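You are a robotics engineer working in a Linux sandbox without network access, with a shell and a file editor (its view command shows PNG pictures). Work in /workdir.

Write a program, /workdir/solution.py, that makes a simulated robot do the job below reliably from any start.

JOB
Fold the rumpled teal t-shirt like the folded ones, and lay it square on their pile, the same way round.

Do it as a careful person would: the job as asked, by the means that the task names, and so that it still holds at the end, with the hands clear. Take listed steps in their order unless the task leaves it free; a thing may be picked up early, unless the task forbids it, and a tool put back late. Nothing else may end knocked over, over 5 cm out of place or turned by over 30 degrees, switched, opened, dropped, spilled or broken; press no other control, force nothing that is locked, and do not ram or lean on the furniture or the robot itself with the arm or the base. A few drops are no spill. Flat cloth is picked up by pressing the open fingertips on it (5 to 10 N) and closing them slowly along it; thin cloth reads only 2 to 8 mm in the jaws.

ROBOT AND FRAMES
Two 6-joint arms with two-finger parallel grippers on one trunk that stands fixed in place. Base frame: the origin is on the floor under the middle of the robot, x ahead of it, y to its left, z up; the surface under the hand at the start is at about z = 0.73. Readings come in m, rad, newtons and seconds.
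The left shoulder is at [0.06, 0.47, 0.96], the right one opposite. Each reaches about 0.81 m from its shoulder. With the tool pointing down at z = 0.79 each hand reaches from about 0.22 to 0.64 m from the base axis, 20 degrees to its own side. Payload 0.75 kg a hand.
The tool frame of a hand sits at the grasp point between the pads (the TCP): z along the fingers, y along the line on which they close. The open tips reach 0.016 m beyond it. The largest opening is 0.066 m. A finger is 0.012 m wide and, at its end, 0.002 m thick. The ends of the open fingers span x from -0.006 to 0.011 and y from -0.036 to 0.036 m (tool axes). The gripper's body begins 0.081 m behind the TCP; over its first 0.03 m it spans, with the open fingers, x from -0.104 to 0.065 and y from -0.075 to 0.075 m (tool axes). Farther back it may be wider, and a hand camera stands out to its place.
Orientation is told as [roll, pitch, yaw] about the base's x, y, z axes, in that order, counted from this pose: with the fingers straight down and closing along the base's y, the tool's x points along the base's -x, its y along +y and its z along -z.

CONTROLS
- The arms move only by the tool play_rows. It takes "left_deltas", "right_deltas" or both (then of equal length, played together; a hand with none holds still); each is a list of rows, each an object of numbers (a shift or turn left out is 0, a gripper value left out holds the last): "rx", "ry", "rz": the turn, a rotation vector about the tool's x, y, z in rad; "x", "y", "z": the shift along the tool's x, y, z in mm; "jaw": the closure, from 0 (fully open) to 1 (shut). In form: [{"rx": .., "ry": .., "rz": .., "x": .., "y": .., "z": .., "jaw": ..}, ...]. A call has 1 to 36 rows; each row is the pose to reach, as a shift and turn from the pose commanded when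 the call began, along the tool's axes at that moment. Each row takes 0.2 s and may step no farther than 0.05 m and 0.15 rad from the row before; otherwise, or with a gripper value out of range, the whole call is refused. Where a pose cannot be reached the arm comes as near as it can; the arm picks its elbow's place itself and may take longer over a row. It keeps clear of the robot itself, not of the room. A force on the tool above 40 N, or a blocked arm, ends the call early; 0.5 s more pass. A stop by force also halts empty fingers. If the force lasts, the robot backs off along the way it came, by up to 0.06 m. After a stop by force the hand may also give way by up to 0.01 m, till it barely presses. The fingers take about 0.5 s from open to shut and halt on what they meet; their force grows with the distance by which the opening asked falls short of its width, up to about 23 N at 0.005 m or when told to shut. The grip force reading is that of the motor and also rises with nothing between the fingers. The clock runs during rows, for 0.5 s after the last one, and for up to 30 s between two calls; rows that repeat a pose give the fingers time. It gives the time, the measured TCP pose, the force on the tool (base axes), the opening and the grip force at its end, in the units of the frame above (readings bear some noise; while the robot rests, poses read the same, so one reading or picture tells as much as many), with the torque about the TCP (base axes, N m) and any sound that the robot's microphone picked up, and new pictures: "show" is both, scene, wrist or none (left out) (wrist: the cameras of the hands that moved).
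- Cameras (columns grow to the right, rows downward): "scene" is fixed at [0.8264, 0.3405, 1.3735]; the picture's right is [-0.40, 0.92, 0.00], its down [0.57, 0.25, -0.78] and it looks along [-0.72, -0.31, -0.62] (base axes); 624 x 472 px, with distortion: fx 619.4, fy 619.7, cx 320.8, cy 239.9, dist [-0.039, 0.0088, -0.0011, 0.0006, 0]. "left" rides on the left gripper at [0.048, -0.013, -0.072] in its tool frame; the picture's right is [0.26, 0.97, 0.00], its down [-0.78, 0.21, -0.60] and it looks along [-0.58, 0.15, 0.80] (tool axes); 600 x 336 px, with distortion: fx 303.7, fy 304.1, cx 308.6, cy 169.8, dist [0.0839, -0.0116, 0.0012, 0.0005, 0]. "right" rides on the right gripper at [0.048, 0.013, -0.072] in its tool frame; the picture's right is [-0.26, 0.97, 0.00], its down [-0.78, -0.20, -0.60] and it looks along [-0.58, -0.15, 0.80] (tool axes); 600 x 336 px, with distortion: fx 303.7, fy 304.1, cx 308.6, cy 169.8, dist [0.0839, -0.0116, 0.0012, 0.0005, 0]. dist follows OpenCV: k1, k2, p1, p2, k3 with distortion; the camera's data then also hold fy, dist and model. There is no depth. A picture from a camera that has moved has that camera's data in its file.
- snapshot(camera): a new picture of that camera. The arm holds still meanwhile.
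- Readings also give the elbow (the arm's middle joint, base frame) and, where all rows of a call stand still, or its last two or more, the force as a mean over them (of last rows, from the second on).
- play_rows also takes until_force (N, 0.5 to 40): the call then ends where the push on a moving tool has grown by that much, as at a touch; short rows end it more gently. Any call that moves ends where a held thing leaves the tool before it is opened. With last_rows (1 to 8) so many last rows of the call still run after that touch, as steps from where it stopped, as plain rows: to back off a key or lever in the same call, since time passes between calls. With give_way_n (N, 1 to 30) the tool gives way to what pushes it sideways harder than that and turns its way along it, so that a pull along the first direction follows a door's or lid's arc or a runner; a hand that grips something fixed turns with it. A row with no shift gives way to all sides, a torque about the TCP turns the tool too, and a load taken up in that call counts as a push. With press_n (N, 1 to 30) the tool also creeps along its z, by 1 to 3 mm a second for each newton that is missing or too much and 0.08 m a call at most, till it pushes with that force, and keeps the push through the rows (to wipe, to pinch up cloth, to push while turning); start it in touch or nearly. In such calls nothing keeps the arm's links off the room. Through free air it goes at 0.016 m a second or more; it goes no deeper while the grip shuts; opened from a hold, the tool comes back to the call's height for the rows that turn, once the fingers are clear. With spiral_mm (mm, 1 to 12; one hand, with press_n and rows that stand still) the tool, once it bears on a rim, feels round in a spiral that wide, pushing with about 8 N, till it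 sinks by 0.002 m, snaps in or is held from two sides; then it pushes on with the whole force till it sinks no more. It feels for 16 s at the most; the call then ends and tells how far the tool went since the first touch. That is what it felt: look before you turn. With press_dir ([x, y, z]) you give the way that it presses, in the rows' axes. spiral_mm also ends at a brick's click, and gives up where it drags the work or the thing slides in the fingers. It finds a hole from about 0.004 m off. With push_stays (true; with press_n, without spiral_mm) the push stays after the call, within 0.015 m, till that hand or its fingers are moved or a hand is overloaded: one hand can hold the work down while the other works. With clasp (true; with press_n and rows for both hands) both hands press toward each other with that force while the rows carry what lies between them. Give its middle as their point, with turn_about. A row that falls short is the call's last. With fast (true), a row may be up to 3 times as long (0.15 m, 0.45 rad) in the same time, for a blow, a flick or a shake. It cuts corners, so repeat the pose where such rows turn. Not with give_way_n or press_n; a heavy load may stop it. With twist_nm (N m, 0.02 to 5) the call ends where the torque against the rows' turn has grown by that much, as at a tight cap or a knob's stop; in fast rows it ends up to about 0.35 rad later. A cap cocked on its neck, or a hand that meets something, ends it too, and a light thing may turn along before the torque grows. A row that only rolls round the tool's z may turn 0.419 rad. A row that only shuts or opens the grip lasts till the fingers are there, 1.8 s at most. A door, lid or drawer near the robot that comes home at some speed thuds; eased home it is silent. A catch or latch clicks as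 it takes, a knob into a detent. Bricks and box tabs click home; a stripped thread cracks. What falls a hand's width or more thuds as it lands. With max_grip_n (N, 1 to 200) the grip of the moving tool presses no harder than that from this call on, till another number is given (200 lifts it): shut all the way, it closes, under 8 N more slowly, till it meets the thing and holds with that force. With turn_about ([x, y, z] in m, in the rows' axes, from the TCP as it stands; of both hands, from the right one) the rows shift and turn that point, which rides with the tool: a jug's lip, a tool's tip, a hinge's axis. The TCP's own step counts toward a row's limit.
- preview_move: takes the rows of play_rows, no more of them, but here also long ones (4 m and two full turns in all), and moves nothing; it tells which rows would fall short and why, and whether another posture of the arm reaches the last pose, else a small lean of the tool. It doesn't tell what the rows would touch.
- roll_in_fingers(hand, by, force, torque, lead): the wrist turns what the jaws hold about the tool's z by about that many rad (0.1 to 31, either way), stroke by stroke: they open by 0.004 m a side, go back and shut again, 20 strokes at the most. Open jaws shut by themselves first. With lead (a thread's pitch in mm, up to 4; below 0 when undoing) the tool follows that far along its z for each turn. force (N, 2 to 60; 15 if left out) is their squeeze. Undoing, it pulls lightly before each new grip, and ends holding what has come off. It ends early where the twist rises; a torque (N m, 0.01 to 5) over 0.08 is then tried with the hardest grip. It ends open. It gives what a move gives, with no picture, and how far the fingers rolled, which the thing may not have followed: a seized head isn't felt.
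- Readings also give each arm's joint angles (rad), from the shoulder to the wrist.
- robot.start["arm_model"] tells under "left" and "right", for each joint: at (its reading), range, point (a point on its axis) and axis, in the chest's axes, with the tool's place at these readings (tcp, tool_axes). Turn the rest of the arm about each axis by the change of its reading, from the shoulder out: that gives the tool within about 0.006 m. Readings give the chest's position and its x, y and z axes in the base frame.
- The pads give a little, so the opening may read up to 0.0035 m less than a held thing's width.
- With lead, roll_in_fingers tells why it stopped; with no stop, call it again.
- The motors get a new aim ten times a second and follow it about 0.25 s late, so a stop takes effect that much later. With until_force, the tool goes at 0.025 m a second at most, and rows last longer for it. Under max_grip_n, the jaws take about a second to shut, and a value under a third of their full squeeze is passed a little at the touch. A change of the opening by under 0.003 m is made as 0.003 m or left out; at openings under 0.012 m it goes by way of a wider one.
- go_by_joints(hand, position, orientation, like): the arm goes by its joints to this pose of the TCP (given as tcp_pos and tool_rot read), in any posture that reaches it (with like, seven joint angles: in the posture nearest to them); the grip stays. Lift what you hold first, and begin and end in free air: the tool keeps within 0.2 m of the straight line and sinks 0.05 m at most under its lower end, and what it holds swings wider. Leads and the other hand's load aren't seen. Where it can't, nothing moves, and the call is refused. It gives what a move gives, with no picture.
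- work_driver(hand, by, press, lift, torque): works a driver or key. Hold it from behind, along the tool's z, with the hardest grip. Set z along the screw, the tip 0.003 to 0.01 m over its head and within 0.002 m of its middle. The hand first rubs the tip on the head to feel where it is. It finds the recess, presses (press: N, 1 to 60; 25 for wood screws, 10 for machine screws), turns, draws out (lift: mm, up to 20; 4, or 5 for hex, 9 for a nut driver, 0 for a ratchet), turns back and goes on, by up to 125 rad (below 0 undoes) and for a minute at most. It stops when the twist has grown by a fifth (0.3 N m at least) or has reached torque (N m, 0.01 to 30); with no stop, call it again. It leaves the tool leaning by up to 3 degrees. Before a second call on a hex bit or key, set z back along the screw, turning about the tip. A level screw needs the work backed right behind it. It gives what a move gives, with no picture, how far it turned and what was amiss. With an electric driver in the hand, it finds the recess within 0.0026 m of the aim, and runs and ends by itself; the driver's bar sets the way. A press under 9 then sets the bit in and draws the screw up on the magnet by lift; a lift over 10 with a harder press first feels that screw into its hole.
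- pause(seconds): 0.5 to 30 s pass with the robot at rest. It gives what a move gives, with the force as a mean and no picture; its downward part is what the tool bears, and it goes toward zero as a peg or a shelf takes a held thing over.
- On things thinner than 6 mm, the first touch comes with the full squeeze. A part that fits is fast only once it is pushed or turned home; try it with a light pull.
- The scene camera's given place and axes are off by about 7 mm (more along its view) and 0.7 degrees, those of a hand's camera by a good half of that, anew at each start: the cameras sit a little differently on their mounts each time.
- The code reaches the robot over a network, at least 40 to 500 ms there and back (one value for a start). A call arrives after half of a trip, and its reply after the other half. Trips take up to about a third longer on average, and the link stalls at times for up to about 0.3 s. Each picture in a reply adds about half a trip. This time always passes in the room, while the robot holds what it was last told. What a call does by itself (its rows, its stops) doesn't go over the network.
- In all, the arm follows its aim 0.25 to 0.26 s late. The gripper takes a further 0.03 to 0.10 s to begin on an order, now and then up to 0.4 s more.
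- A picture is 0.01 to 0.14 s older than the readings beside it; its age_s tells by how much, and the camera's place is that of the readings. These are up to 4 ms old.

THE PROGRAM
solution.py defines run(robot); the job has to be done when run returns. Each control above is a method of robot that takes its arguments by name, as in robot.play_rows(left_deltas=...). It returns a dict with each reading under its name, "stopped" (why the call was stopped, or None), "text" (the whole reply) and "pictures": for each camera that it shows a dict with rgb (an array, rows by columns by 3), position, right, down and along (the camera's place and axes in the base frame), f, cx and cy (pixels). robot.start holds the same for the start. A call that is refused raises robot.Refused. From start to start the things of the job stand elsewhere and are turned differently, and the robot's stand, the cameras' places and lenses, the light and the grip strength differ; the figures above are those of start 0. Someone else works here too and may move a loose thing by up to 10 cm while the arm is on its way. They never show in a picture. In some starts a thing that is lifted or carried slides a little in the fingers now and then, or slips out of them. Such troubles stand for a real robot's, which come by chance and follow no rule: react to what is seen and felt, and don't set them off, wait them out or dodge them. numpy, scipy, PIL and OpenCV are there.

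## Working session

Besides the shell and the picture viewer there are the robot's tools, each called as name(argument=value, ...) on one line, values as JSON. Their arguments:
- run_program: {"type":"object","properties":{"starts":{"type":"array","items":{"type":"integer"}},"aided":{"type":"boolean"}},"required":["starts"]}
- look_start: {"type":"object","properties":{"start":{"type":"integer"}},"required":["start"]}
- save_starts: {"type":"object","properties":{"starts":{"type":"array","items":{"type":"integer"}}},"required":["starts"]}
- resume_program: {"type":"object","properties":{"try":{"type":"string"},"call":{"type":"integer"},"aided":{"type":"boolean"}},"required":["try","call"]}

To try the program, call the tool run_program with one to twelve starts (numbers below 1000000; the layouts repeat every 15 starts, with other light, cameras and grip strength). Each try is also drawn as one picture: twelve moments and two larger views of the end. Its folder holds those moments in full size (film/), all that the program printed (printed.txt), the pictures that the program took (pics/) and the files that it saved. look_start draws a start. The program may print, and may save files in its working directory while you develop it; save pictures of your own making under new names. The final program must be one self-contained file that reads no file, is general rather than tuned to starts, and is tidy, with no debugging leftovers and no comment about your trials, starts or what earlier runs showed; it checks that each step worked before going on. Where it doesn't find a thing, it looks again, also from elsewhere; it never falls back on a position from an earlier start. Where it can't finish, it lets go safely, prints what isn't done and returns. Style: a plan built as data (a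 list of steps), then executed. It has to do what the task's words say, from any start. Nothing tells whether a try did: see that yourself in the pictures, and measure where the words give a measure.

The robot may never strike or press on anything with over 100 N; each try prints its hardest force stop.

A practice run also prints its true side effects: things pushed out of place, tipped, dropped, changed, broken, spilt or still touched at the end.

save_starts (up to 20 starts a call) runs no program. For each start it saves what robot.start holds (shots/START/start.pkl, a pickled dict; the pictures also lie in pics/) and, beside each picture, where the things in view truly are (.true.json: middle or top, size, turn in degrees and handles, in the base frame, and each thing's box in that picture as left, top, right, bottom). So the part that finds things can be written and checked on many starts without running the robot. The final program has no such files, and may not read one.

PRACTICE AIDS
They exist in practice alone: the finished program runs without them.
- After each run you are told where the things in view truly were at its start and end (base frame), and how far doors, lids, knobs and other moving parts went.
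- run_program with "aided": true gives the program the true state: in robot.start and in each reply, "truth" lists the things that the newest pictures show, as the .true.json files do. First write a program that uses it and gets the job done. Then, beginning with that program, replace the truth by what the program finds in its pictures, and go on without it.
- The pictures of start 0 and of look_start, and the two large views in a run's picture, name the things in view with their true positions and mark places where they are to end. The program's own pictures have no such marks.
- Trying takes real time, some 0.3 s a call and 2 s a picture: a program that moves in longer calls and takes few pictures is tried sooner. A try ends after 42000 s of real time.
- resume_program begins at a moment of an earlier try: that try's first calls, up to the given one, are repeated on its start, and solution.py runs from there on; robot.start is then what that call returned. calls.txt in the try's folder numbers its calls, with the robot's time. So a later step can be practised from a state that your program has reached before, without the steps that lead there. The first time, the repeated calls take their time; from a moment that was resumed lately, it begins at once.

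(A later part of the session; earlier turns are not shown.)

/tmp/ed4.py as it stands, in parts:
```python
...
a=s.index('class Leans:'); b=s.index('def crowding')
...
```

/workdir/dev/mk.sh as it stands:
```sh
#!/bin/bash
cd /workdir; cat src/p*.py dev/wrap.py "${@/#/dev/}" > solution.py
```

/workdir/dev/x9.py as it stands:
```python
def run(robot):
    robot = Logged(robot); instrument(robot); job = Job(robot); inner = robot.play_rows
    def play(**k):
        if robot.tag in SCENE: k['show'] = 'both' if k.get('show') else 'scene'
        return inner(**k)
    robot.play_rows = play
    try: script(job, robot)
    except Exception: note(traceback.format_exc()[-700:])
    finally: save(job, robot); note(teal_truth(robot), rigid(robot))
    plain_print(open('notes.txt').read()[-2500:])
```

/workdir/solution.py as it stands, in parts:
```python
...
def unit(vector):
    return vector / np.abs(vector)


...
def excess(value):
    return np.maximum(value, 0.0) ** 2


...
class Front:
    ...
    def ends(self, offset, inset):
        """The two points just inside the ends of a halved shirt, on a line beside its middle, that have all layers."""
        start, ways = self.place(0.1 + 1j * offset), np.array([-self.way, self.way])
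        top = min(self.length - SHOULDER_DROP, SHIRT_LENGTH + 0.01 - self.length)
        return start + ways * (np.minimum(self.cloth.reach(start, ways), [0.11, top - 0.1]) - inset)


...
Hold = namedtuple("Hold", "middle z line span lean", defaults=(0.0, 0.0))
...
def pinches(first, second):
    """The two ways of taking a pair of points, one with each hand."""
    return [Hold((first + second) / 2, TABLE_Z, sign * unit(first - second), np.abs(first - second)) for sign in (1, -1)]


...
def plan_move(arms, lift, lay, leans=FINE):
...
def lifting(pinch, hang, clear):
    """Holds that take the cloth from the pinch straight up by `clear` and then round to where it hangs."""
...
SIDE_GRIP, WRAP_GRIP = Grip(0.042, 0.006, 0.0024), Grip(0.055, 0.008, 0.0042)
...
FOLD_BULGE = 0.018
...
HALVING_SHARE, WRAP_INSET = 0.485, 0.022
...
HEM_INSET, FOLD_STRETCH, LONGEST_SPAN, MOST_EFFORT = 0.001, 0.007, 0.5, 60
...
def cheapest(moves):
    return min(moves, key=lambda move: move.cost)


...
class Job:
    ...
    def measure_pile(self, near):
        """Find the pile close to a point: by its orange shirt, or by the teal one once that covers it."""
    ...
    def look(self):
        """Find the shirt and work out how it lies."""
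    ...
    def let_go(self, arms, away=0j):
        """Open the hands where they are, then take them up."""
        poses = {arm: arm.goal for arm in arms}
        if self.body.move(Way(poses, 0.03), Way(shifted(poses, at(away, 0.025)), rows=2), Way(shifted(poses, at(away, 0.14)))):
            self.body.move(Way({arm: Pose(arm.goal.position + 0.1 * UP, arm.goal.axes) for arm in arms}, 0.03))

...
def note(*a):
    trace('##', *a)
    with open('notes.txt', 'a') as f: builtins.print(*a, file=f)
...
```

```bash
cd /workdir; cat dev/wrap.py; echo ----; cat dev/v1.py; echo ---; cat dev/v8.py; echo ---; cat dev/v9.py; echo ---; cat dev/v10.py; echo ---; cat dev/f0.py; echo; cat dev/g1.py; ls runs | tail -40
```

```text
# ==== development wrapper
import os, pickle, time, builtins
np.set_printoptions(precision=3, suppress=True, linewidth=160)
START = int(os.getcwd().split('start')[-1].split('_')[0]) if 'start' in os.getcwd() else 0
T0 = time.time()
def trace(*a):
    with open('trace.txt', 'a') as f: builtins.print(*a, file=f)
class Logged:
    def __init__(s, robot):
        s.r, s.start, s.Refused, s.log, s.tag, s.arms = robot, robot.start, robot.Refused, [dict(robot.start, tag='start')], '', ()
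    def play_rows(s, **k):
        o = s.r.play_rows(**k); n = len(k.get('left_deltas') or k.get('right_deltas'))
        s.log.append(dict(o, tag=s.tag, goal={a.name: tuple(a.goal) for a in s.arms}))
        extra = [f'{k}:{v}' for k, v in o.items() if not any(k.endswith(e) for e in ('_tcp_pos','_tool_rot','_force',' force','_moment','_width',' angles','_elbow','z of','position','axes','truth','pictures','text','time_s','goal','tag')) and v is not None]
        trace(f"[{len(s.log)-1}] {s.tag} n={n} t={o.get('time_s')} real={time.time()-T0:.0f}", *[f"{a.name[0]}:{a.goal.position} e={(np.array(o[a.name+'_tcp_pos'])-a.command.position)*1000} F={o[a.name+'_ft_force']} w={o[a.name+'_gripper_width']}" for a in s.arms if a.name+'_deltas' in k], *extra, *[x for x in o.get('pictures') or {}])
        return o
    def go_by_joints(s, **k):
        o = s.r.go_by_joints(**k); s.log.append(dict(o, tag=s.tag)); h = k['hand']
        trace(f"[{len(s.log)-1}] joints t={o.get('time_s')} e={(np.array(o[h+'_tcp_pos'])-k['position'])*1000}")
        return o
def save(job, robot):
    pickle.dump(robot.log, open('log.pkl', 'wb'))
    pickle.dump(dict(errors=[a.errors for a in job.arms], fingers=[a.fingers for a in job.arms], table=job.table, pile=job.pile and tuple(job.pile), home=job.home and tuple(job.home)), open('state.pkl', 'wb'))
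import glob, traceback
def begin(robot):
    robot = Logged(robot); job = Job(robot); robot.arms = job.arms
    return robot, job
def restore(job):
    old = sorted(glob.glob(f'/workdir/runs/*_start{START}/state.pkl'))
    if not old: return False
    S = pickle.load(open(old[0], 'rb')); job.table = S['table']; job.pile = job.home = Folded(*S.get('home', S['pile']))
    for a, e, f in zip(job.arms, S['errors'], S['fingers']): a.errors, a.fingers, a.walls = e, f, far_edges(job.table); a.stay()
    return True
def seen(job):
    c, f, p = job.cloth, job.front, job.package
    s = f'A {c.area:.3f}' + ('' if c.whole else ' part') + (' hem' if job.hem is not None else '')
    for n, f in (('flat', f), ('half', job.half)):
        if f: s += f' {n} L {f.length:.3f} hw {f.half_width(1):.3f} {f.half_width(-1):.3f} bow {f.bow:.3f} emb {((c.emblem-f.neck)/f.way).imag:.3f} over {((f.cloth.outline-f.neck)/f.way).real.max():.3f}'
    if p: s += f' pkg {p.width:.3f}x{p.length:.3f} out {beyond(p, c.outline).max():.3f}'
    if p and job.on_pile: s += f' off {np.round((p.middle-job.pile.middle)/job.pile.collar, 3)} {np.angle(p.collar/job.pile.collar):.2f}'
    return s
def note(*a):
    trace('##', *a)
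    with open('notes.txt', 'a') as f: builtins.print(*a, file=f)
def rigid(robot):
    tr = {x['name']: x for o in robot.log for x in o.get('truth', [])}
    return ' '.join(f"{k.split()[-2 if 'shirt' in k else -1][0]}{tr[k]['centre'][:2]}{tr[k]['yaw']:.0f}" for k in ('linen board', 'folded orange t-shirt') if k in tr)
def teal_truth(robot):
    for o in robot.log[::-1]:
        for t in o.get('truth', []):
            if 'teal' in t['name']: return {k: t[k] for k in ('centre', 'corners', 'top_z', 'neck') if k in t}
----
# mosaics of each look in some runs:  v1.py PREFIX [first look] [count]
exec(open('/workdir/dev/f0.py').read())
def looks(log):
    out=[]; 
    for i,o in enumerate(log):
        if o.get('tag')=='look' and o.get('pictures'):
            if out and all(log[k].get('tag')=='look' for k in range(out[-1][-1],i)): out[-1].append(i)
            else: out.append([i])
    return out
if __name__=='__main__':
    T=[]; lo=int(sys.argv[2]) if len(sys.argv)>2 else 1; cnt=int(sys.argv[3]) if len(sys.argv)>3 else 4; N=int(sys.argv[4]) if len(sys.argv)>4 else 300
    cols=[]
    for r in [r for p in sys.argv[1].split(',') for r in runs(p)]:
        log,arms,views=load(r); L=looks(log)[lo:lo+cnt]; col=[]
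        for idx in L:
            V=views(*idx); C=Cloth(V); t=Tile(V,C.middle,0.29,0.735,N,f"{r[14:].replace('start','')} [{idx[0]}]")
            h=C.hem(); F=C.front()
            if h is not None: t.dot(h[[0,-1]],(0,0,255),2)
            if F: t.dot([F.neck,F.place(0)],(255,0,0),2)
            col.append(t.im)
        cols.append(col+[np.zeros((N,N,3),np.uint8)]*(cnt-len(col)))
    sheet([c[k] for k in range(cnt) for c in cols],len(cols) if cnt>1 else 3)
---
# chosen looks of runs, large
exec(open('/workdir/dev/v1.py').read().split("if __name__")[0])
T=[]
for spec in sys.argv[1].split(','):
    r,ks=spec.split(':'); r=runs(r)[0]; log,arms,views=load(r); L={idx[-1]:idx for idx in looks(log)}
    for k in map(int,ks.split('+')):
        V=views(*L[k]); C=Cloth(V,0.75); T.append(Tile(V,C.middle,float(sys.argv[2]),0.745,int(sys.argv[3]),f'{r[-3:]} [{k}]').im)
sheet(T,int(sys.argv[4]))
---
# scene pictures (full frame) and look mosaics of several runs: RUN:first-last
exec(open('/workdir/dev/v1.py').read().split("if __name__")[0])
T=[]; N=int(sys.argv[2]); W=int(sys.argv[3])
for spec in sys.argv[1].split(','):
    r,ks=spec.split(':'); r=runs(r)[0]; log,arms,views=load(r); L={idx[-1]:idx for idx in looks(log)}; a,b=map(int,ks.split('-'))
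    for i in range(a,b+1):
        o=log[i]; P=o.get('pictures') or {}
        if 'scene' in P and min(o[h+'_tcp_pos'][2] for h in ('left','right'))<2:
            im=np.ascontiguousarray(P['scene']['rgb'][:,:472,::-1]); im=cv2.resize(im,(N,N),interpolation=cv2.INTER_AREA); cv2.putText(im,f'{r[-3:]} {i}',(5,18),0,0.6,(255,255,255),2); T.append(im)
        if i in L:
            V=views(*L[i]); z=0.8 if len(V)==3 else 0.745; C=Cloth(V,z); T.append(Tile(V,C.middle,0.2,z,N,f'[{i}]').im)
    while len(T)%W: T.append(T[0]*0)
sheet(T,W)
---
# crops of scene pictures around the teal shirt: RUN:call+call,...  size  columns
exec(open('/workdir/dev/f0.py').read())
T=[]; N=int(sys.argv[2]); W=int(sys.argv[3]); H=int(sys.argv[4]) if len(sys.argv)>4 else 130
for spec in sys.argv[1].split(','):
    r,ks=spec.split(':'); r=runs(r)[0]; log=pickle.load(open(r+'/log.pkl','rb'))
    for i in map(int,ks.split('+')):
        im=log[i]['pictures']['scene']['rgb']; f=im.astype(int); m=(f[...,1]>f[...,0]+40)&(f[...,1]>f[...,2]-10)
        ys,xs=np.nonzero(m); cy,cx=(int(np.clip(np.median(v),H,n-H)) for v,n in ((ys,472),(xs,624)))
        im=cv2.resize(np.ascontiguousarray(im[cy-H:cy+H,cx-H:cx+H,::-1]),(N,N),interpolation=cv2.INTER_CUBIC); cv2.putText(im,f'{r[-3:]} {i}',(5,18),0,0.6,(255,255,255),2); T.append(im)
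sheet(T,W)
---
import sys,pickle,time,glob,os
exec(''.join(open(f).read() for f in sorted(glob.glob('/workdir/src/p*.py'))))
np.set_printoptions(precision=3,suppress=True,linewidth=170)
MEAN=[np.mean([pickle.load(open(f,'rb'))[k] for f in glob.glob('/workdir/dev/err_*.pkl')],0)*(np.arange(17)<11) for k in (0,1)]
def runs(pre): return sorted(glob.glob('/workdir/runs/'+pre+'*'),key=lambda r:(r[:17],int(r.split('start')[1].split('_')[0])))
def load(run):
    log=pickle.load(open(run+'/log.pkl','rb')); arms=[Arm('left',1),Arm('right',-1)]
    f=f"/workdir/dev/err_{run.split('start')[1].split('_')[0]}.pkl"; E=pickle.load(open(f,'rb')) if os.path.exists(f) else MEAN
    for a,e in zip(arms,E): a.errors=e.copy()
    if os.path.exists(run+'/state.pkl'):
        S=pickle.load(open(run+'/state.pkl','rb'))
        for a,e,f in zip(arms,S['errors'],S['fingers']): a.errors=e; a.fingers=f
    def views(*idx):
        out=[]
        for i in idx:
            o=log[i]
            for a in arms:
                if a.name in (o.get('pictures') or {}):
                    j=i
                    while a.name+'_tcp_pos' not in log[j]: j-=1
                    a.take_reading(log[j]); v=View(a,o['pictures'][a.name]); v.r,v.g,v.b=np.moveaxis(v.rgb,-1,0); out.append(v)
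        return out
    return log,arms,views
class Tile:
    def __init__(s,views,c,half,z=0.735,n=500,label=''):
        for v in views: v.r,v.g,v.b=np.moveaxis(v.rgb,-1,0)
        s.g=Grid(c-half*(1+1j),c+half*(1+1j),2*half/n); s.n=n
        s.im=np.ascontiguousarray(np.stack(mosaic(views,s.g,z,'b','g','r')[:3],-1)[:n,:n][::-1,::-1].astype(np.uint8)); s.text(label)
    def text(s,t,row=0): cv2.putText(s.im,t,(5,18+18*row),0,0.55,(255,255,255),2)
    def px(s,p): i=(p-s.g.low)/s.g.cell; return (int(round(s.n-1-i.imag)),int(round(s.n-1-i.real)))
    def dot(s,p,col=(0,0,255),r=3):
        for q in np.atleast_1d(p): cv2.circle(s.im,s.px(q),r,col,-1)
    def line(s,P,col=(0,0,255),closed=False): cv2.polylines(s.im,[np.array([s.px(p) for p in P])],closed,col,1)
def sheet(tiles,w=3,name='a'):
    t=[getattr(x,'im',x) for x in tiles]
    while len(t)%w: t.append(t[0]*0)
    cv2.imwrite(f'/workdir/viz/{name}.png',np.vstack([np.hstack(t[i:i+w]) for i in range(0,len(t),w)]))
def teal(o):
    t=[t for t in o.get('truth',[]) if 'teal' in t['name']]; return t[0] if t else None
def box(F): return F.middle+F.collar*(np.array([1,1,-1,-1])*F.length/2+1j*np.array([1,-1,-1,1])*F.width/2)
def state(run): return pickle.load(open(run+'/state.pkl','rb'))

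# synthetic pipeline through the planner
exec(open('/workdir/dev/f0.py').read())
sys.path.insert(0,'/workdir/dev'); from dry import Fake
def synth(poly,emblem=None,z=0.735):
    c=Cloth.__new__(Cloth); g=CLOTH_GRID; i=(np.array(poly)-g.low)/g.cell
    m=cv2.fillPoly(np.zeros(g.shape,np.uint8),[np.round(np.stack([i.imag,i.real],1)).astype(np.int32)],1)>0
    c.mask=m; c.area=m.sum()*4e-6; c.whole=True; c.middle=g.points[m].mean(); c.depth=g.depth(m); c.outline=evenly(g.place_of(outline_of(m))); c.emblem=emblem; c.z=z
    return c
Cloth.has_moved=lambda s,v:False
def shirt(hem,way,cut=0):
    h=np.array([cut+0.159j,0.29+0.159j,0.27+0.21j,0.34+0.24j,0.395+0.15j,0.43+0.055j,0.42])-cut
    return hem+way*np.r_[h,h.conj()[::-1]]
T=[]
R=[r for r in runs('011') if len(sys.argv)<2 or r[-3:] in sys.argv[1:]]
for r in R:
    log,arms,views=load(r); S=state(r); V=views(4,5,6)
    f=Fake(globals(),log[0]); job=Job(f); job.table=S['table']; job.pile=job.home=Folded(*S['pile']); job.views_from(OVERVIEWS[-1:])
    for a in job.arms: a.walls=far_edges(job.table)
    job.cloth=Cloth(V,0.75)
    t=Tile(V,0.52-0.08j,0.52,0.73,380,r[-3:]); t.line(ROOM_GRID.place_of(outline_of(job.room()>0)),(255,255,255),True)
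    M=[]; P=job.perform
    def perform(move,*a,**k): M.append(move); print('  %.1f'%move.cost,'(%.0fs)'%(time.time()-t0),end=''); P(move._replace(cost=0),*a,**k); job.views_from(OVERVIEWS)
    job.perform=perform; print(r[-3:],'eff %.1f'%job.pinch_effort(*job.cloth.tips(0.024),LOOSE),end='')
    def frame():
        h,p=M[-1].holds[-1],M[-1].holds[-2]; return h.middle,unit(p.middle-h.middle),h.line
    def setf(hem,way,cut=0,col=(0,0,255)):
        p=shirt(hem,way,cut); job.cloth=synth(p,hem+way*(0.284-cut)); t.line(p,col,True); return Front(job.cloth,hem+way*(0.43-cut),way)
    if not job.is_at_hand():
        t0=time.time(); tips=job.cloth.tips(0.024); job.fetch(); a,b=M[-1].holds[0].middle,M[-1].holds[-1].middle; t.line([a,b],(0,255,255)); o=max(tips,key=lambda p:abs(p-a))
        if abs(o-b)>0.44: o=b+0.44*unit(o-b)
        job.cloth=synth([b,(o+b)/2+0.2j*(o-b),o,(o+b)/2-0.2j*(o-b)])
    t0=time.time(); job.shake_out(); m,a,l=frame(); t.line(m+a*np.array([0.22j,-0.22j,0.25-0.16j,0.25+0.16j]),(0,0,0),True)
    job.hem=m+a*np.array([0.25-0.159j,0.25+0.159j]); job.cloth.emblem=None
    t0=time.time(); job.lay_flat(); m,a,l=frame(); job.front=setf(m,a)
    t0=time.time(); st=job.station; t.line(box(st),(0,128,255),True); t.line([st.middle,st.middle+0.1*st.collar],(0,128,255))
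    job.halve(); m,a,l=frame(); job.half=setf(m-0.005*a,a,0.208,(0,255,0))
    print('  station',np.round((st.middle-job.home.middle)/job.home.collar,2),np.round(st.middle,2),{k:round(float(v),1) for k,v in job.wrap_efforts(st).items()},end='')
    job.pile=st; t0=time.time(); job.stack()
    for arm,col in zip(job.arms,((255,0,0),(0,0,255))): t.dot([flat(tip_of(arm,M[-1].holds[k])) for k in (0,-1)],col)
    print('  bad',f.bad,'t',round(f.t),flush=True); T.append(t)
sheet(T,4,os.environ.get('OUT','a'))
015_start105
015_start107
015_start109
015_start110
015_start111
015_start112
016_start105
016_start107
016_start108
016_start109
016_start112
016_start115
017_start113
018_start105
018_start107
018_start111
018_start113
018_start115
018_start116
019_start107
019_start110
019_start111
019_start113
019_start114
019_start115
020_start105
020_start107
020_start111
020_start113
020_start115
020_start116
021_start111
022_start111
023_start105
023_start106
023_start107
023_start111
023_start113
023_start115
024_start115
```

```bash
cd /workdir; cat src/p2_view.py; cat runs/024_start115/notes.txt; cat runs/023_start115/notes.txt;  cat runs/023_start106/notes.txt
```

```text
# ---------------------------------------------------------------- pictures

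def blur(image, sigma):
    return cv2.GaussianBlur(np.asarray(image, np.float32), (0, 0), sigma)


def morph(mask, operation, radius):
    disc = cv2.getStructuringElement(cv2.MORPH_ELLIPSE, (2 * radius + 1,) * 2)
    return cv2.morphologyEx(mask.astype(np.uint8), operation, disc) > 0


def outline_of(mask):
    """The pixels round the largest patch of a mask, or None."""
    contours = cv2.findContours(mask.astype(np.uint8), cv2.RETR_EXTERNAL, cv2.CHAIN_APPROX_NONE)[0]
    return max(contours, key=cv2.contourArea) if contours else None


def filled(contour, shape):
    mask = np.zeros(shape, np.uint8)
    return mask > 0 if contour is None else cv2.drawContours(mask, [contour], 0, 1, -1) > 0


class Grid:
    """A regular grid over a horizontal plane: rows run along x, columns along y."""

    def __init__(self, low, high, cell):
        self.low, self.cell = low, cell
        self.points = np.arange(low.real, high.real, cell)[:, None] + 1j * np.arange(low.imag, high.imag, cell)
        self.shape = self.points.shape

    def place_of(self, contour):
        return self.low + self.cell * (contour[:, 0, 1] + 1j * contour[:, 0, 0])

    def sample(self, image, points):
        """The image's values at these points, interpolated."""
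        index = (np.asarray(points) - self.low) / self.cell
        row, column = np.clip(index.real, 0, self.shape[0] - 1.001), np.clip(index.imag, 0, self.shape[1] - 1.001)
        i, j, u, v = row.astype(int), column.astype(int), row % 1, column % 1
        return ((1 - u) * ((1 - v) * image[i, j] + v * image[i, j + 1])
                + u * ((1 - v) * image[i + 1, j] + v * image[i + 1, j + 1]))

    def depth(self, mask):
        """How far each cell lies inside the mask; negative outside."""
        inner, outer = (cv2.distanceTransform(part.astype(np.uint8), cv2.DIST_L2, 5) for part in (mask, ~mask))
        return self.cell * np.where(mask, inner - 0.5, 0.5 - outer)


class View:
    """A hand camera's picture, the kinds of surface in it, and the camera's true place."""

    def __init__(self, arm, picture):
        self.arm, self.rgb = arm, picture["rgb"]
        self.lens = np.array([[picture["f"], 0, picture["cx"]], [0, picture["fy"], picture["cy"]], [0, 0, 1]])
        self.distortion = np.asarray(picture["dist"], float)
        self.read = Pose(np.asarray(picture["position"], float),
                         np.stack([picture["right"], picture["down"], picture["along"]], 1))
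        self.mount = Pose(arm.read.axes.T @ (self.read.position - arm.read.position), arm.read.axes.T @ self.read.axes)
        self.slope = arm.error_slope(arm.angles, self.read.position)
        self.twist = self.slope @ arm.errors
        red, green, blue = np.moveaxis(blur(self.rgb, 0.8) + 4, -1, 0)
        redness, blueness = np.log(red / green), np.log(blue / green)
        self.blueness = blueness
        self.shade = np.log(self.rgb.sum(-1, dtype=np.float32) + 10)
        self.teal = (redness < -0.22) & (blueness < 0.3 * -redness) & (green > 45)
        self.light = (red + green + blue) / np.percentile(red + green + blue, 85)
        self.hidden = morph(morph(~self.teal & (self.light < 0.42), cv2.MORPH_OPEN, 3), cv2.MORPH_DILATE, 4)
        if arm.fingers is not None and arm.width > JAW_SPAN - 0.004:
            self.hidden |= arm.fingers
        self.wood = (blueness < -0.24) & (blueness > -0.8) & (np.abs(redness + 0.6 * blueness) < 0.13)
        self.yellow = (blueness < -0.15) & (redness > -0.22) & (redness < 0.02 - 0.15 * blueness)
        self.orange = (redness > 0.33) & (redness > -1.3 * blueness) & (blueness < -0.05)

    def camera(self):
        return Pose(self.read.position + self.twist[:3], turn(self.twist[3:]) @ self.read.axes)

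    def pixels_of(self, ray):
        x, y = (ray[..., k] / np.maximum(ray[..., 2], 1e-3) for k in (0, 1))
        k1, k2, p1, p2, k3 = self.distortion
        r = np.minimum(x * x + y * y, 2.5)
        gain = 1 + r * (k1 + r * (k2 + r * k3))
        bent = np.stack([x * gain + 2 * p1 * x * y + p2 * (r + 2 * x * x),
                         y * gain + 2 * p2 * x * y + p1 * (r + 2 * y * y)], -1)
        return np.where((r < 2.5)[..., None], bent * self.lens.diagonal()[:2] + self.lens[:2, 2], -9).astype(np.float32)

    def chart(self, grid, z, *images):
        """Where the plane at this height is in sight, then each image as it lies on that plane."""
        pixels = self.pixels_of(self.rays_to(grid.points, z))
        layers = [cv2.remap(np.asarray(image, np.float32), pixels, None, cv2.INTER_LINEAR)
                  for image in (~self.hidden, *images)]
        return [layers[0] > 0.99] + layers[1:]

    def footprint(self, points):
        """The length of table that one pixel covers at these points."""
        origin = self.camera().position
        height = origin[2] - TABLE_Z
        return (np.abs(points - flat(origin)) ** 2 + height ** 2) / (height * self.lens[0, 0])

    def drift(self, points):
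        """How these charted points of the table move as the camera shifts and turns."""
        ray = at(points, TABLE_Z) - self.camera().position
        moves = [axis + 0 * ray for axis in np.eye(3)] + [np.cross(axis, ray) for axis in np.eye(3)]
        return np.stack([move[:, :2] - ray[:, :2] * move[:, 2:] / ray[:, 2:] for move in moves], -1)

    def rays_to(self, points, z=TABLE_Z):
        origin, axes = self.camera()
        return (at(points, z) - origin) @ axes

    def points_of(self, rays):
        origin, axes = self.camera()
        rays = rays @ axes.T
        return flat(origin + rays * (TABLE_Z - origin[2]) / rays[:, 2:])


def mask_fingers(arm, views):
    """The open fingers are what is dark in nearly every picture of a hand's camera."""
    own = [view for view in views if view.arm is arm]
    dark = np.percentile([view.light for view in own], 70, axis=0) < 0.6
    arm.fingers = morph(morph(dark, cv2.MORPH_OPEN, 3), cv2.MORPH_DILATE, 4)
    for view in own:
        view.hidden |= arm.fingers


# ---------------------------------------------------------------- calibration

GRAIN_GRID = Grid(0.14 - 0.6j, 0.955 + 0.455j, 0.002)
PATCH = 24

# Patches of the table in one view: their numbers, the rays to them, and how sharply each is fixed.
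Ties = namedtuple("Ties", "view patches rays weights")


def grain(view):
    """The table's fine texture, charted and of even contrast, and where it is known."""
    bare = morph(morph(view.wood, cv2.MORPH_CLOSE, 2), cv2.MORPH_ERODE, 5)
    seen, shade, bare = view.chart(GRAIN_GRID, TABLE_Z, view.shade, bare)
    known = (seen & (bare > 0.99) & (view.footprint(GRAIN_GRID.points) < 0.005)).astype(np.float32)

    def mean(image, sigma):
        return blur(image * known, sigma) / (blur(known, sigma) + 1e-3)

    detail = mean(shade, 0.8) - mean(shade, 4)
    return np.clip(detail / np.sqrt(mean(detail ** 2, 8) + 1e-6), -2, 2) * known, known


def search_grain(view, pattern, covered):
    """Shift and turn a view on the table to where its grain best fits the pattern."""
    texture, known = grain(view)
    middle = np.argwhere(known).mean(0)
    spectra = [np.fft.rfft2(image) for image in (pattern, covered)]
    fits = []
    for degrees in np.arange(-10.5, 10.6, 1.5):
        warp = cv2.getRotationMatrix2D(tuple(middle[::-1]), degrees, 1)
        match, overlap = (np.roll(np.fft.irfft2(spectrum * np.fft.rfft2(cv2.warpAffine(image, warp, known.shape[::-1])).conj(),
                                                known.shape), (35, 35), (0, 1))[:71, :71]
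                          for spectrum, image in zip(spectra, (texture, known)))
        score = match / np.sqrt(np.abs(overlap) + 1000)
        fits.append((score.max(), np.radians(degrees), np.unravel_index(score.argmax(), score.shape)))
    _, angle, (rows, columns) = max(fits)
    pivot = GRAIN_GRID.low + GRAIN_GRID.cell * complex(*middle)
    shift = (flat(view.camera().position) - pivot) * (np.exp(1j * angle) - 1)
    view.twist = view.twist + np.r_[at(shift + GRAIN_GRID.cell * complex(rows - 35, columns - 35), 0.0), angle * UP]


def tie_grain(view, pattern, covered, scales):
    """Settle a view on the pattern, coarse to fine; None where the two do not agree."""
    for scale in scales:
        texture, known = grain(view)
        texture, wanted = blur(texture, scale), blur(pattern, scale)
        shared = morph(known * covered, cv2.MORPH_ERODE, 2)
        if shared.sum() < 2000:
            return None
        gradient = np.stack(np.gradient((texture + wanted) / 2, GRAIN_GRID.cell), -1)[shared]
        slope = np.einsum("ni,nia->na", gradient, view.drift(GRAIN_GRID.points[shared]))
        misfit = (texture - wanted)[shared]
        trust = 1 / (1 + 2 * misfit ** 2)
        damping = np.diag([3e5] * 3 + [3e4] * 3)
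        view.twist = view.twist + 1.5 * np.linalg.solve(slope.T * trust @ slope + damping, slope.T * trust @ misfit)
    if np.corrcoef(texture[shared], wanted[shared])[0, 1] < 0.6:
        return None
    cells = np.argwhere(shared) // PATCH
    patches, index = np.unique(cells[:, 0] * 100 + cells[:, 1], return_inverse=True)
    weights = np.zeros((len(patches), 2, 2))
    np.add.at(weights, index, gradient[:, :, None] * gradient[:, None, :] * trust[:, None, None] / 30)
    middles = GRAIN_GRID.low + GRAIN_GRID.cell * PATCH * (patches // 100 + 1j * (patches % 100) + 0.5 + 0.5j)
    return Ties(view, patches, view.rays_to(middles), weights)


def fit_errors(arms, ties):
    """Find the errors of the arms with which all views put each patch in the same place.

    Returns the views that agree with the result.
    """
    patches, size = np.unique(np.concatenate([tie.patches for tie in ties])), len(ERROR_SIZES)
    prior = np.diag(np.tile(ERROR_SIZES, len(arms)) ** -2.0)
    trust = np.ones(len(ties))
    for _ in range(20):
        errors = np.concatenate([arm.errors for arm in arms])
        terms, total = [], np.zeros((len(patches), 2, 2)) + np.eye(2)
        mean_place, mean_slope = np.zeros((len(patches), 2)), np.zeros((len(patches), 2, len(errors)))
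        for tie, share in zip(ties, trust):
            view, index = tie.view, np.searchsorted(patches, tie.patches)
            view.twist = view.slope @ view.arm.errors
            points = view.points_of(tie.rays)
            place, slope = at(points, 0.0)[:, :2], np.zeros((len(points), 2, len(errors)))
            first = size * arms.index(view.arm)
            slope[..., first:first + size] = view.drift(points) @ view.slope
            weights = share * (tie.weights + 1e4 * np.eye(2))
            total[index] += weights
            mean_place[index] += np.einsum("nij,nj->ni", weights, place)
            mean_slope[index] += weights @ slope
            terms.append((index, place, slope, weights))
        total -= np.eye(2)
        mean_place, mean_slope = np.linalg.solve(total, mean_place[..., None])[..., 0], np.linalg.solve(total, mean_slope)
        normal, pull, misfits = prior.copy(), prior @ errors, []
        for index, place, slope, weights in terms:
            miss, slope = place - mean_place[index], slope - mean_slope[index]
            normal += np.einsum("nia,nib->ab", slope, weights @ slope)
            pull += np.einsum("nia,nij,nj->a", slope, weights, miss)
            misfits.append(np.sqrt(np.mean(miss ** 2)))
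        for arm, part in zip(arms, np.split(errors - np.linalg.solve(normal, pull), len(arms))):
            arm.errors = part
        trust = 1 / (1 + (np.array(misfits) / max(1.5 * np.median(misfits), 0.001)) ** 2) ** 2
    return [tie.view for tie, misfit in zip(ties, misfits) if misfit < 0.004]


def calibrate(arms, views):
    """Set the arms' errors from overlapping views of the table; returns the views that bear them out."""
    areas = {view: grain(view)[1].sum() for view in views}
    views = sorted((view for view in views if areas[view] > 3000), key=areas.get, reverse=True)
    if len(views) < 4:
        return []
    total, count = grain(views[0])
    ties = {views[0]: None}
    for view in views[1:] * 2:
        if view not in ties:
            view.twist = view.slope @ view.arm.errors
            pattern = total / np.sqrt(np.maximum(count * (count + 1) / 2, 1))
            search_grain(view, pattern, (count > 0).astype(np.float32))
            if tie_grain(view, pattern, count > 0, (2, 1.5, 1.2, 1, 0.7, 0.7)):
                ties[view] = grain(view)
                total, count = total + ties[view][0], count + ties[view][1]
    agreeing = list(ties)
    for _ in range(3):
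        charts = {view: grain(view) for view in agreeing}
        total, count = (sum(chart[k] for chart in charts.values()) for k in (0, 1))
        found = []
        for view in views:
            texture, known = charts.get(view, (0, 0))
            found.append(tie_grain(view, (total - texture) / np.maximum(count - known, 1), count > known, (1.2, 0.8, 0.7)))
        found = [tie for tie in found if tie]
        if len(found) < 4:
            return []
        agreeing = fit_errors(arms, found)
        for view in views:
            view.twist = view.slope @ view.arm.errors
        if len(agreeing) < 4:
            return []
    return agreeing
  [3] 18min A 0.077 hem half L 0.238 hw 0.159 0.168 bow 0.002 emb 0.001 over -0.001
    pile (0.395-0.154j) -6 b[0.401, -0.147]-98 o[0.396, -0.153]-96
    cost 4.6 [0.39+0.13j 0.38-0.23j] [ 87. 174.]
    grip [0.0061, 0.0065]
    held [0.005, 0.0062]
  [17] 26min A 0.039 pkg 0.198x0.218 out 0.002 off (-0.002-0.005j) 0.04
{'centre': [0.388, -0.16, 0.794], 'corners': [[0.276, -0.244, 0.809], [0.482, -0.264, 0.782], [0.496, -0.061, 0.8], [0.301, -0.095, 0.808]], 'top_z': 0.824, 'neck': [0.502, -0.175, 0.781]} b[0.401, -0.147]-98 o[0.396, -0.153]-96
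  [3] 0min A 0.028
shake_out
    cost 0.4 [0.42+0.09j 0.31-0.j  ] [100.  90.]
    grip [0.0034, 0.0046]
    span 0.44
    held [0.003, 0.0042]
  [14] 9min A 0.092 hem
lay_flat
    cost 1.3 [0.54+0.02j 0.31-0.02j] [81. 90.]
    grip [0.0026, 0.0023]
    held [0.0024, 0.0019]
  [23] 14min A 0.138 hem flat L 0.438 hw 0.152 0.163 bow 0.001 emb 0.001 over -0.001
halve
    cost 16.2 [0.49-0.02j 0.48+0.2j ] [92.  0.]
    grip [0.0046, 0.0046]
    held [0.0038, 0.0038]
  [32] 20min A 0.076 hem half L 0.238 hw 0.157 0.169 bow 0.003 emb -0.002 over -0.000
    pile (0.476-0.413j) -3 b[0.484, -0.407]-94 o[0.479, -0.411]-93
    pile (0.449-0.335j) -6 b[0.456, -0.329]-98 o[0.45, -0.334]-96
    pile (0.418-0.248j) -7 b[0.426, -0.242]-99 o[0.421, -0.247]-97
    pile (0.395-0.152j) -7 b[0.401, -0.147]-98 o[0.396, -0.153]-96
  [62] 24min A 0.076 half L 0.240 hw 0.161 0.170 bow 0.002 emb -0.002 over -0.002
    cost 5.1 [0.4 +0.12j 0.38-0.24j] [ 87. 173.]
    grip [0.0054, 0.0047]
    held [0.0038, 0.0046]
  [74] 33min A 0.036 pkg 0.174x0.233 out 0.006 off (-0.011-0.017j) 0.03
stacked False
    pile (0.397-0.152j) -7 b[0.401, -0.147]-98 o[0.396, -0.153]-95
    pile (0.394-0.286j) 0 b[0.402, -0.28]-89 o[0.397, -0.286]-87
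    pile (0.421-0.338j) 6 b[0.428, -0.335]-83 o[0.422, -0.339]-81
    pile (0.46-0.406j) 11 b[0.47, -0.403]-79 o[0.463, -0.406]-77
  [104] 40min A 0.036 pkg 0.174x0.230 out 0.003 off (-0.01-0.015j) 0.03
done False
{'centre': [0.452, -0.428, 0.794], 'corners': [[0.335, -0.416, 0.791], [0.364, -0.529, 0.796], [0.576, -0.49, 0.785], [0.532, -0.309, 0.796]], 'top_z': 0.82, 'neck': [0.565, -0.406, 0.784]} b[0.47, -0.403]-79 o[0.463, -0.406]-77
  [3] 0min A 0.028
shake_out
    cost 0.8 [0.43+0.14j 0.29+0.03j] [114.  90.]
    grip [0.0047, 0.0038]
    span 0.44
    held [0.0038, 0.0036]
  [14] 9min A 0.094 hem
lay_flat
    cost 1.1 [0.53+0.04j 0.27+0.03j] [89. 84.]
    grip [0.0034, 0.0027]
    held [0.0029, 0.0023]
  [33] 15min A 0.140 hem flat L 0.439 hw 0.163 0.154 bow 0.002 emb 0.004 over -0.002
halve
    cost 9.9 [0.45+0.j   0.45+0.22j] [82.  0.]
    grip [0.0032, 0.0055]
    held [0.0031, 0.0043]
  [43] 21min A 0.074 hem half L 0.230 hw 0.162 0.167 bow 0.002 emb -0.001 over -0.002
    pile (0.421-0.362j) -1 b[0.426, -0.357]-92 o[0.421, -0.362]-91
    pile (0.403-0.258j) -3 b[0.408, -0.253]-94 o[0.403, -0.259]-93
    pile (0.384-0.146j) -3 b[0.389, -0.141]-94 o[0.384, -0.149]-93
  [65] 24min A 0.074 half L 0.230 hw 0.161 0.170 bow 0.002 emb -0.003 over -0.002
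    cost 8.1 [0.37+0.14j 0.37-0.23j] [ 87. 176.]
    grip [0.0061, 0.0069]
    held [0.0046, 0.0072]
  [77] 34min A 0.036 pkg 0.179x0.216 out 0.002 off (-0.007-0.016j) 0.09
stacked False
    pile (0.383-0.146j) -4 b[0.389, -0.141]-94 o[0.384, -0.149]-92
    pile (0.384-0.261j) 2 b[0.389, -0.256]-88 o[0.385, -0.264]-86
    pile (0.407-0.351j) 0 b[0.413, -0.353]-90 o[0.407, -0.355]-88
  [99] 38min A 0.036 pkg 0.178x0.213 out 0.002 off (-0.008-0.016j) 0.08
done False
{'centre': [0.393, -0.368, 0.793], 'corners': [[0.287, -0.303, 0.8], [0.305, -0.459, 0.79], [0.503, -0.449, 0.795], [0.481, -0.26, 0.784]], 'top_z': 0.817, 'neck': [0.502, -0.378, 0.785]} b[0.413, -0.353]-90 o[0.407, -0.355]-88
```

```bash
cd /workdir; cat runs/024_start115/trace.txt | cut -c1-260; python dev/v9.py 024_start115:8-17 400 4; python dev/f18.py 024,023_start115,023_start106; ls runs/024_start115 runs/024_start115/film
```

```text
[1] look n=7 t=209.2 real=1085 l:[0.48 0.14 1.15] e=[-7.209  2.924  8.285] F=[-16.2, 7.4, -8.3] w=0.0658 r:[ 0.48 -0.14  1.15] e=[-7.271  1.16   1.402] F=[-15.7, -7.7, -8.4] w=0.066 right left
[2] look n=6 t=211.5 real=1092 l:[0.4 0.3 1.2] e=[ 1.083 -0.837 -1.607] F=[13.7, -3.6, 7.4] w=0.0658 r:[ 0.4 -0.3  1.2] e=[ 1.772  5.134 -3.186] F=[16.2, 4.3, 9.4] w=0.066 right left
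[3] look n=5 t=213.5 real=1097 l:[0.28 0.29 1.2 ] e=[-0.991  1.307  0.041] F=[10.5, -1.2, 7.1] w=0.0658 r:[ 0.28 -0.29  1.2 ] e=[-0.011  1.032 -0.609] F=[9.3, 1.1, 7.8] w=0.066 right left
##   [3] 18min A 0.077 hem half L 0.238 hw 0.159 0.168 bow 0.002 emb 0.001 over -0.001
[4] pile n=5 t=216.2 real=1103 r:[ 0.293 -0.196  1.134] e=[-2.152  4.519 -0.649] F=[8.6, 4.2, 4.9] w=0.066 right
[5] pile n=13 t=219.8 real=1111 r:[ 0.508 -0.282  1.104] e=[-5.597  1.876  2.777] F=[-13.5, -1.7, -7.6] w=0.066 right
[6] pile n=6 t=222.0 real=1116 r:[ 0.354 -0.385  1.048] e=[-2.386  5.453  1.097] F=[8.8, -0.4, 4.5] w=0.066 right
##     pile (0.395-0.154j) -6 b[0.401, -0.147]-98 o[0.396, -0.153]-96
##     cost 4.6 [0.39+0.13j 0.38-0.23j] [ 87. 174.]
[7] stack n=22 t=228.4 real=1130 l:[0.395 0.213 0.888] e=[ 0.414 -1.621 11.094] F=[1.8, -0.7, 5.0] w=0.0568 r:[0.389 0.044 0.888] e=[-0.107  2.139  1.687] F=[-13.2, -19.1, -2.8] w=0.054 scene
[8] stack n=4 t=230.1 real=1136 l:[0.395 0.213 0.783] e=[ 1.72  -3.282 11.434] F=[2.7, -1.8, 4.7] w=0.0568 r:[0.389 0.044 0.783] e=[1.885 4.889 7.806] F=[3.3, 4.1, 3.8] w=0.054 scene right left
[9] stack n=5 t=233.6 real=1182 l:[0.39  0.217 0.74 ] e=[  7.619 -10.639  22.363] F=[1.1, -0.6, 20.3] w=0.0061 r:[0.385 0.038 0.74 ] e=[ 5.788 12.213 18.814] F=[0.5, 1.0, 10.9] w=0.0065 scene
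##     grip [0.0061, 0.0065]
[10] stack n=25 t=239.6 real=1304 l:[ 0.294 -0.173  1.136] e=[2.158 4.315 0.218] F=[-3.5, 19.8, -6.1] w=0.0054 r:[ 0.466 -0.212  1.141] e=[ -2.361   5.814 -13.742] F=[-4.2, -0.1, -7.2] w=0.0062 scene
[11] stack n=8 t=242.2 real=1361 l:[ 0.305 -0.065  0.967] e=[2.148 0.591 6.338] F=[-4.4, 21.1, -4.9] w=0.0052 r:[ 0.48  -0.092  0.966] e=[-3.193  2.593  9.111] F=[3.6, 2.4, 4.8] w=0.0062 scene
[12] stack n=13 t=245.7 real=1458 l:[ 0.294 -0.209  0.816] e=[ 5.148 -0.753  9.986] F=[2.4, -3.1, 4.9] w=0.005 r:[ 0.464 -0.244  0.819] e=[-5.733  7.9   -5.531] F=[12.4, 6.8, -1.7] w=0.0062 scene
##     held [0.005, 0.0062]
[13] stack n=6 t=248.0 real=1513 l:[ 0.292 -0.224  0.956] e=[ -0.049   1.619 -34.135] F=[0.0, 1.2, -5.6] w=0.0301 r:[ 0.463 -0.259  0.959] e=[ -3.934   3.649 -14.382] F=[-1.6, -0.9, -6.2] w=0.0304 scene
[14] look n=17 t=252.4 real=1540 l:[0.28 0.29 1.2 ] e=[ 0.077 -1.285  1.364] F=[9.8, -3.1, 6.4] w=0.0301
[15] look n=8 t=254.8 real=1547 r:[ 0.237 -0.276  1.109] e=[-0.519  1.956 -0.128] F=[7.5, 4.1, 3.4] w=0.066 right
[16] look n=17 t=259.3 real=1559 r:[ 0.498 -0.366  1.148] e=[-6.744  3.62   3.421] F=[-11.3, 0.7, -6.0] w=0.066 right
[17] look n=15 t=263.3 real=1569 r:[0.176 0.004 1.147] e=[-4.121  1.266 -0.533] F=[1.0, -15.4, -10.2] w=0.066 right
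##   [17] 26min A 0.039 pkg 0.198x0.218 out 0.002 off (-0.002-0.005j) 0.04
## {'centre': [0.388, -0.16, 0.794], 'corners': [[0.276, -0.244, 0.809], [0.482, -0.264, 0.782], [0.496, -0.061, 0.8], [0.301, -0.095, 0.808]], 'top_z': 0.824, 'neck': [0.502, -0.175, 0.781]} b[0.401, -0.147]-98 o[0.396, -0.153]-96
115 [17] pile half crest hand l 0.195x0.215 span 0.164
    l pinch 0.027 0.094 (aim 0.019 0.100) z 0.737 | u 0.043 h 0.337 ln -1.0 w5.4 | u 0.159 h 0.168 ln -0.0 w5.2 | u 0.003 h 0.024 ln -0.8 w5.0 
    r pinch 0.178 0.094 (aim 0.186 0.098) z 0.736 | u 0.036 h 0.327 ln 0.6 w6.2 | u 0.152 h 0.174 ln 0.6 w6.2 | u 0.002 h 0.012 ln 0.4 w6.2 
    A [-0.031 -0.03  -0.025] B [0.133 0.166 0.171] crest -0.021 neck 0.196 0.063 emb 0.065
115 [74] pile half crest hand l 0.169x0.229 span 0.195
    l pinch 0.029 0.082 (aim 0.021 0.086) z 0.735 | u 0.027 h 0.326 ln -1.0 w4.7 | u 0.185 h 0.159 ln -0.1 w3.8 | u 0.049 h 0.042 ln -0.5 w3.8 | u 0.004 h 0.017 ln -0.9 w3.8 
    r pinch 0.196 0.079 (aim 0.201 0.086) z 0.734 | u 0.018 h 0.321 ln 0.5 w4.4 | u 0.181 h 0.151 ln 0.5 w4.4 | u 0.040 h 0.029 ln 0.4 w4.4 | u 0.004 h 0.009 ln 0.5 w4.6 
    A [-0.019 -0.018 -0.016] B [0.11  0.145 0.156] crest -0.023 neck 0.210 0.062 emb 0.063
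106 [77] pile half crest hand l 0.175x0.212 span 0.185
    l pinch 0.025 0.079 (aim 0.022 0.087) z 0.737 | u 0.026 h 0.320 ln -1.0 w4.9 | u 0.188 h 0.157 ln 0.1 w4.7 | u 0.047 h 0.038 ln -0.7 w4.6 | u 0.006 h 0.015 ln -0.7 w4.6 
    r pinch 0.185 0.083 (aim 0.192 0.087) z 0.735 | u 0.018 h 0.323 ln 0.5 w6.4 | u 0.182 h 0.153 ln 0.5 w6.4 | u 0.041 h 0.025 ln 0.5 w6.5 | u 0.009 h 0.007 ln 0.5 w7.2 
    A [-0.018 -0.023 -0.015] B [0.147 0.156 0.16 ] crest -0.015 neck 0.202 0.053 emb 0.063
runs/024_start115:
calls.txt
film
film.png
log.pkl
notes.txt
pics
printed.txt
solution.py
state.pkl
trace.txt

runs/024_start115/film:
00_0s.png
01_22s.png
02_50s.png
03_69s.png
04_102s.png
05_125s.png
06_151s.png
07_182s.png
08_214s.png
09_234s.png
10_246s.png
11_264s.png
```

View /workdir/viz/a.png

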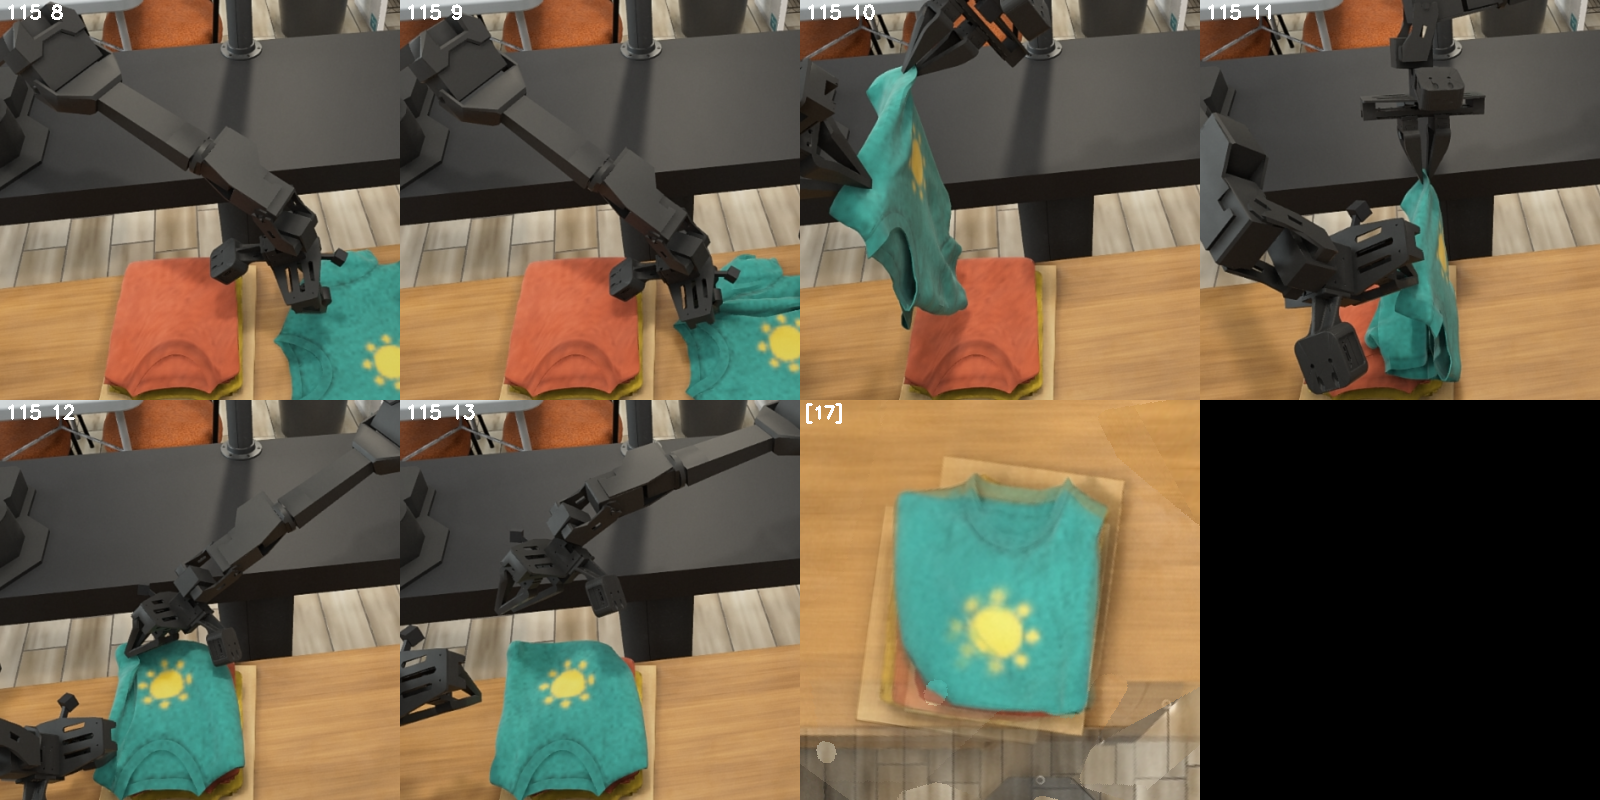

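```bash
cd /workdir; cat > dev/y.py <<'EOF'
SCENE = ('lay',)
BASE = [(0.035, 0, 0.345), (0.135, 0, 0.235), (0.155, 0, 0.17), (0.135, 0, 0.135), (0.04, 0, 0.05), (0, 0, 0.022)]
VARIANTS = [
    [(0.035, 0.03, 0.345), (0.135, 0.06, 0.235), (0.155, 0.06, 0.17), (0.135, 0.04, 0.125), (0.04, 0.0, 0.05), (0, 0, 0.022)],
    BASE,
    [(0.06, 0.02, 0.345), (0.14, 0.03, 0.24), (0.165, 0.03, 0.165), (0.1, 0.01, 0.145), (0.03, 0.0, 0.085), (0, 0, 0.022)],
    [(0.035, 0.05, 0.345), (0.135, 0.09, 0.235), (0.165, 0.09, 0.15), (0.135, 0.05, 0.11), (0.04, 0.0, 0.05), (0, 0, 0.022)],
]
def skewed(job, way, side, hand, span):
    place = job.pile; middle = place.middle + place.collar * (-0.009 + 1j * side * (job.width / 2 - FOLD_BULGE)); u = -1j * side * place.collar
    span += FOLD_STRETCH; out = []
    for behind, skew, h in way:
        line = place.collar * np.sqrt(span ** 2 - skew ** 2) - u * skew
        out.append(Hold(middle + u * (behind + skew / 2), place.top + h, hand * unit(line), span, 0.5 * side * hand))
    return out
def script(job, robot):
    job.pile_moved = True; job.look(); job.measure_pile(0.395-0.152j); robot.tag = 'stack'
    half, moves = job.half, []
    for side in (1, -1):
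        for hand, pinch in zip((-1, 1), pinches(*half.ends(side * job.width / 2, WRAP_INSET))):
            holds = [h for v in VARIANTS for h in skewed(job, v, side, hand, pinch.span)]
            move = plan_move(job.arms, lifting(pinch, holds[0], 0.25), holds)
            moves.append(move._replace(cost=move.cost + excess((-pinch.line.imag - 0.2) / 0.15))); note(side, hand, moves[-1].cost)
    move = cheapest(moves); P = move.poses; job.pinch(P[0], WRAP_GRIP); job.body.move(*map(Way, P[1:move.hang]))
    for k in range(len(VARIANTS)):
        Q = P[move.hang + 6 * k:][:6]; robot.tag = 'lay'
        for part in (Q[:1], Q[1:3], Q[3:]): note(k, job.body.move(*map(Way, part)), len(robot.log) - 1, [a.width for a in job.arms])
    job.let_go(P[0], 0.015 * unit(move.holds[-1].middle - move.holds[-2].middle)); job.on_pile = True; job.look()
EOF
bash dev/mk.sh x7.py x9.py y.py; python -c "import ast;ast.parse(open('/workdir/solution.py').read())"
```

```text
(no output)
```

resume_program(try="023_start115", call=62, aided=true)

```text
start 115: the program ran to its end; ended at 298 s after 28 calls; force stops 0; side effects: pile board was pushed out of place; picture: runs/025_start115/film.png
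truly, at the start (base frame, m): small teal t-shirt middle [0.431, 0.09, 0.762], its own corners (two of the hem, then the upper outer ends) [[0.356, 0.118, 0.731], [0.426, 0.096, 0.731], [0.436, -0.02, 0.731], [0.412, 0.183, 0.731]], the middle of its top edge [0.498, 0.036, 0.735], 21% lying open; folded orange t-shirt middle [0.479, -0.411, 0.769], turned -93.0 degrees; folded yellow t-shirt middle [0.489, -0.411, 0.748], turned -95.0 degrees; linen board middle [0.484, -0.407, 0.734], turned -94.0 degrees
truly, at the end (base frame, m): small teal t-shirt middle [0.383, -0.137, 0.783], its own corners (two of the hem, then the upper outer ends) [[0.414, -0.063, 0.778], [0.453, -0.194, 0.788], [0.416, -0.131, 0.783], [0.385, -0.07, 0.788]], the middle of its top edge [0.501, -0.163, 0.782], 36% lying open
  [3] 0min A 0.077 hem half L 0.240 hw 0.160 0.169 bow 0.003 emb -0.001 over -0.002
    pile (0.395-0.154j) -6 b[0.401, -0.147]-98 o[0.396, -0.153]-96
1 -1 133.86717302842104
1 1 3503.7984566179757
-1 -1 11.775005934670176
-1 1 3438.562285733391
    grip [0.0042, 0.0059]
0 None 12 [0.0038, 0.0055]
0 None 13 [0.0038, 0.0055]
0 None 14 [0.0037, 0.0055]
1 None 15 [0.0037, 0.0054]
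1 None 16 [0.0036, 0.0054]
1 None 17 [0.0036, 0.0056]
2 None 18 [0.0036, 0.0054]
2 None 19 [0.0036, 0.0054]
2 None 20 [0.0036, 0.0054]
3 None 21 [0.0036, 0.0054]
3 None 22 [0.0035, 0.0054]
3 None 23 [0.0035, 0.0054]
    held [0.0035, 0.0054]
  [28] 19min A 0.043 pkg 0.209x0.226 out 0.015 off (-0.01+0.005j) 0.10
{'centre': [0.383, -0.137, 0.783], 'corners': [[0.303, -0.247, 0.794], [0.491, -0.254, 0.807], [0.493, -0.065, 0.779], [0.298, -0.003, 0.751]], 'top_z': 0.82, 'neck': [0.501, -0.163, 0.782]} b[0.401, -0.147]-98 o[0.396, -0.154]-96
```

```bash
cd /workdir; python dev/v10.py 025:12+15+18+21+13+16+19+22+14+17+20+23 400 4 120
```

```text
(no output)
```

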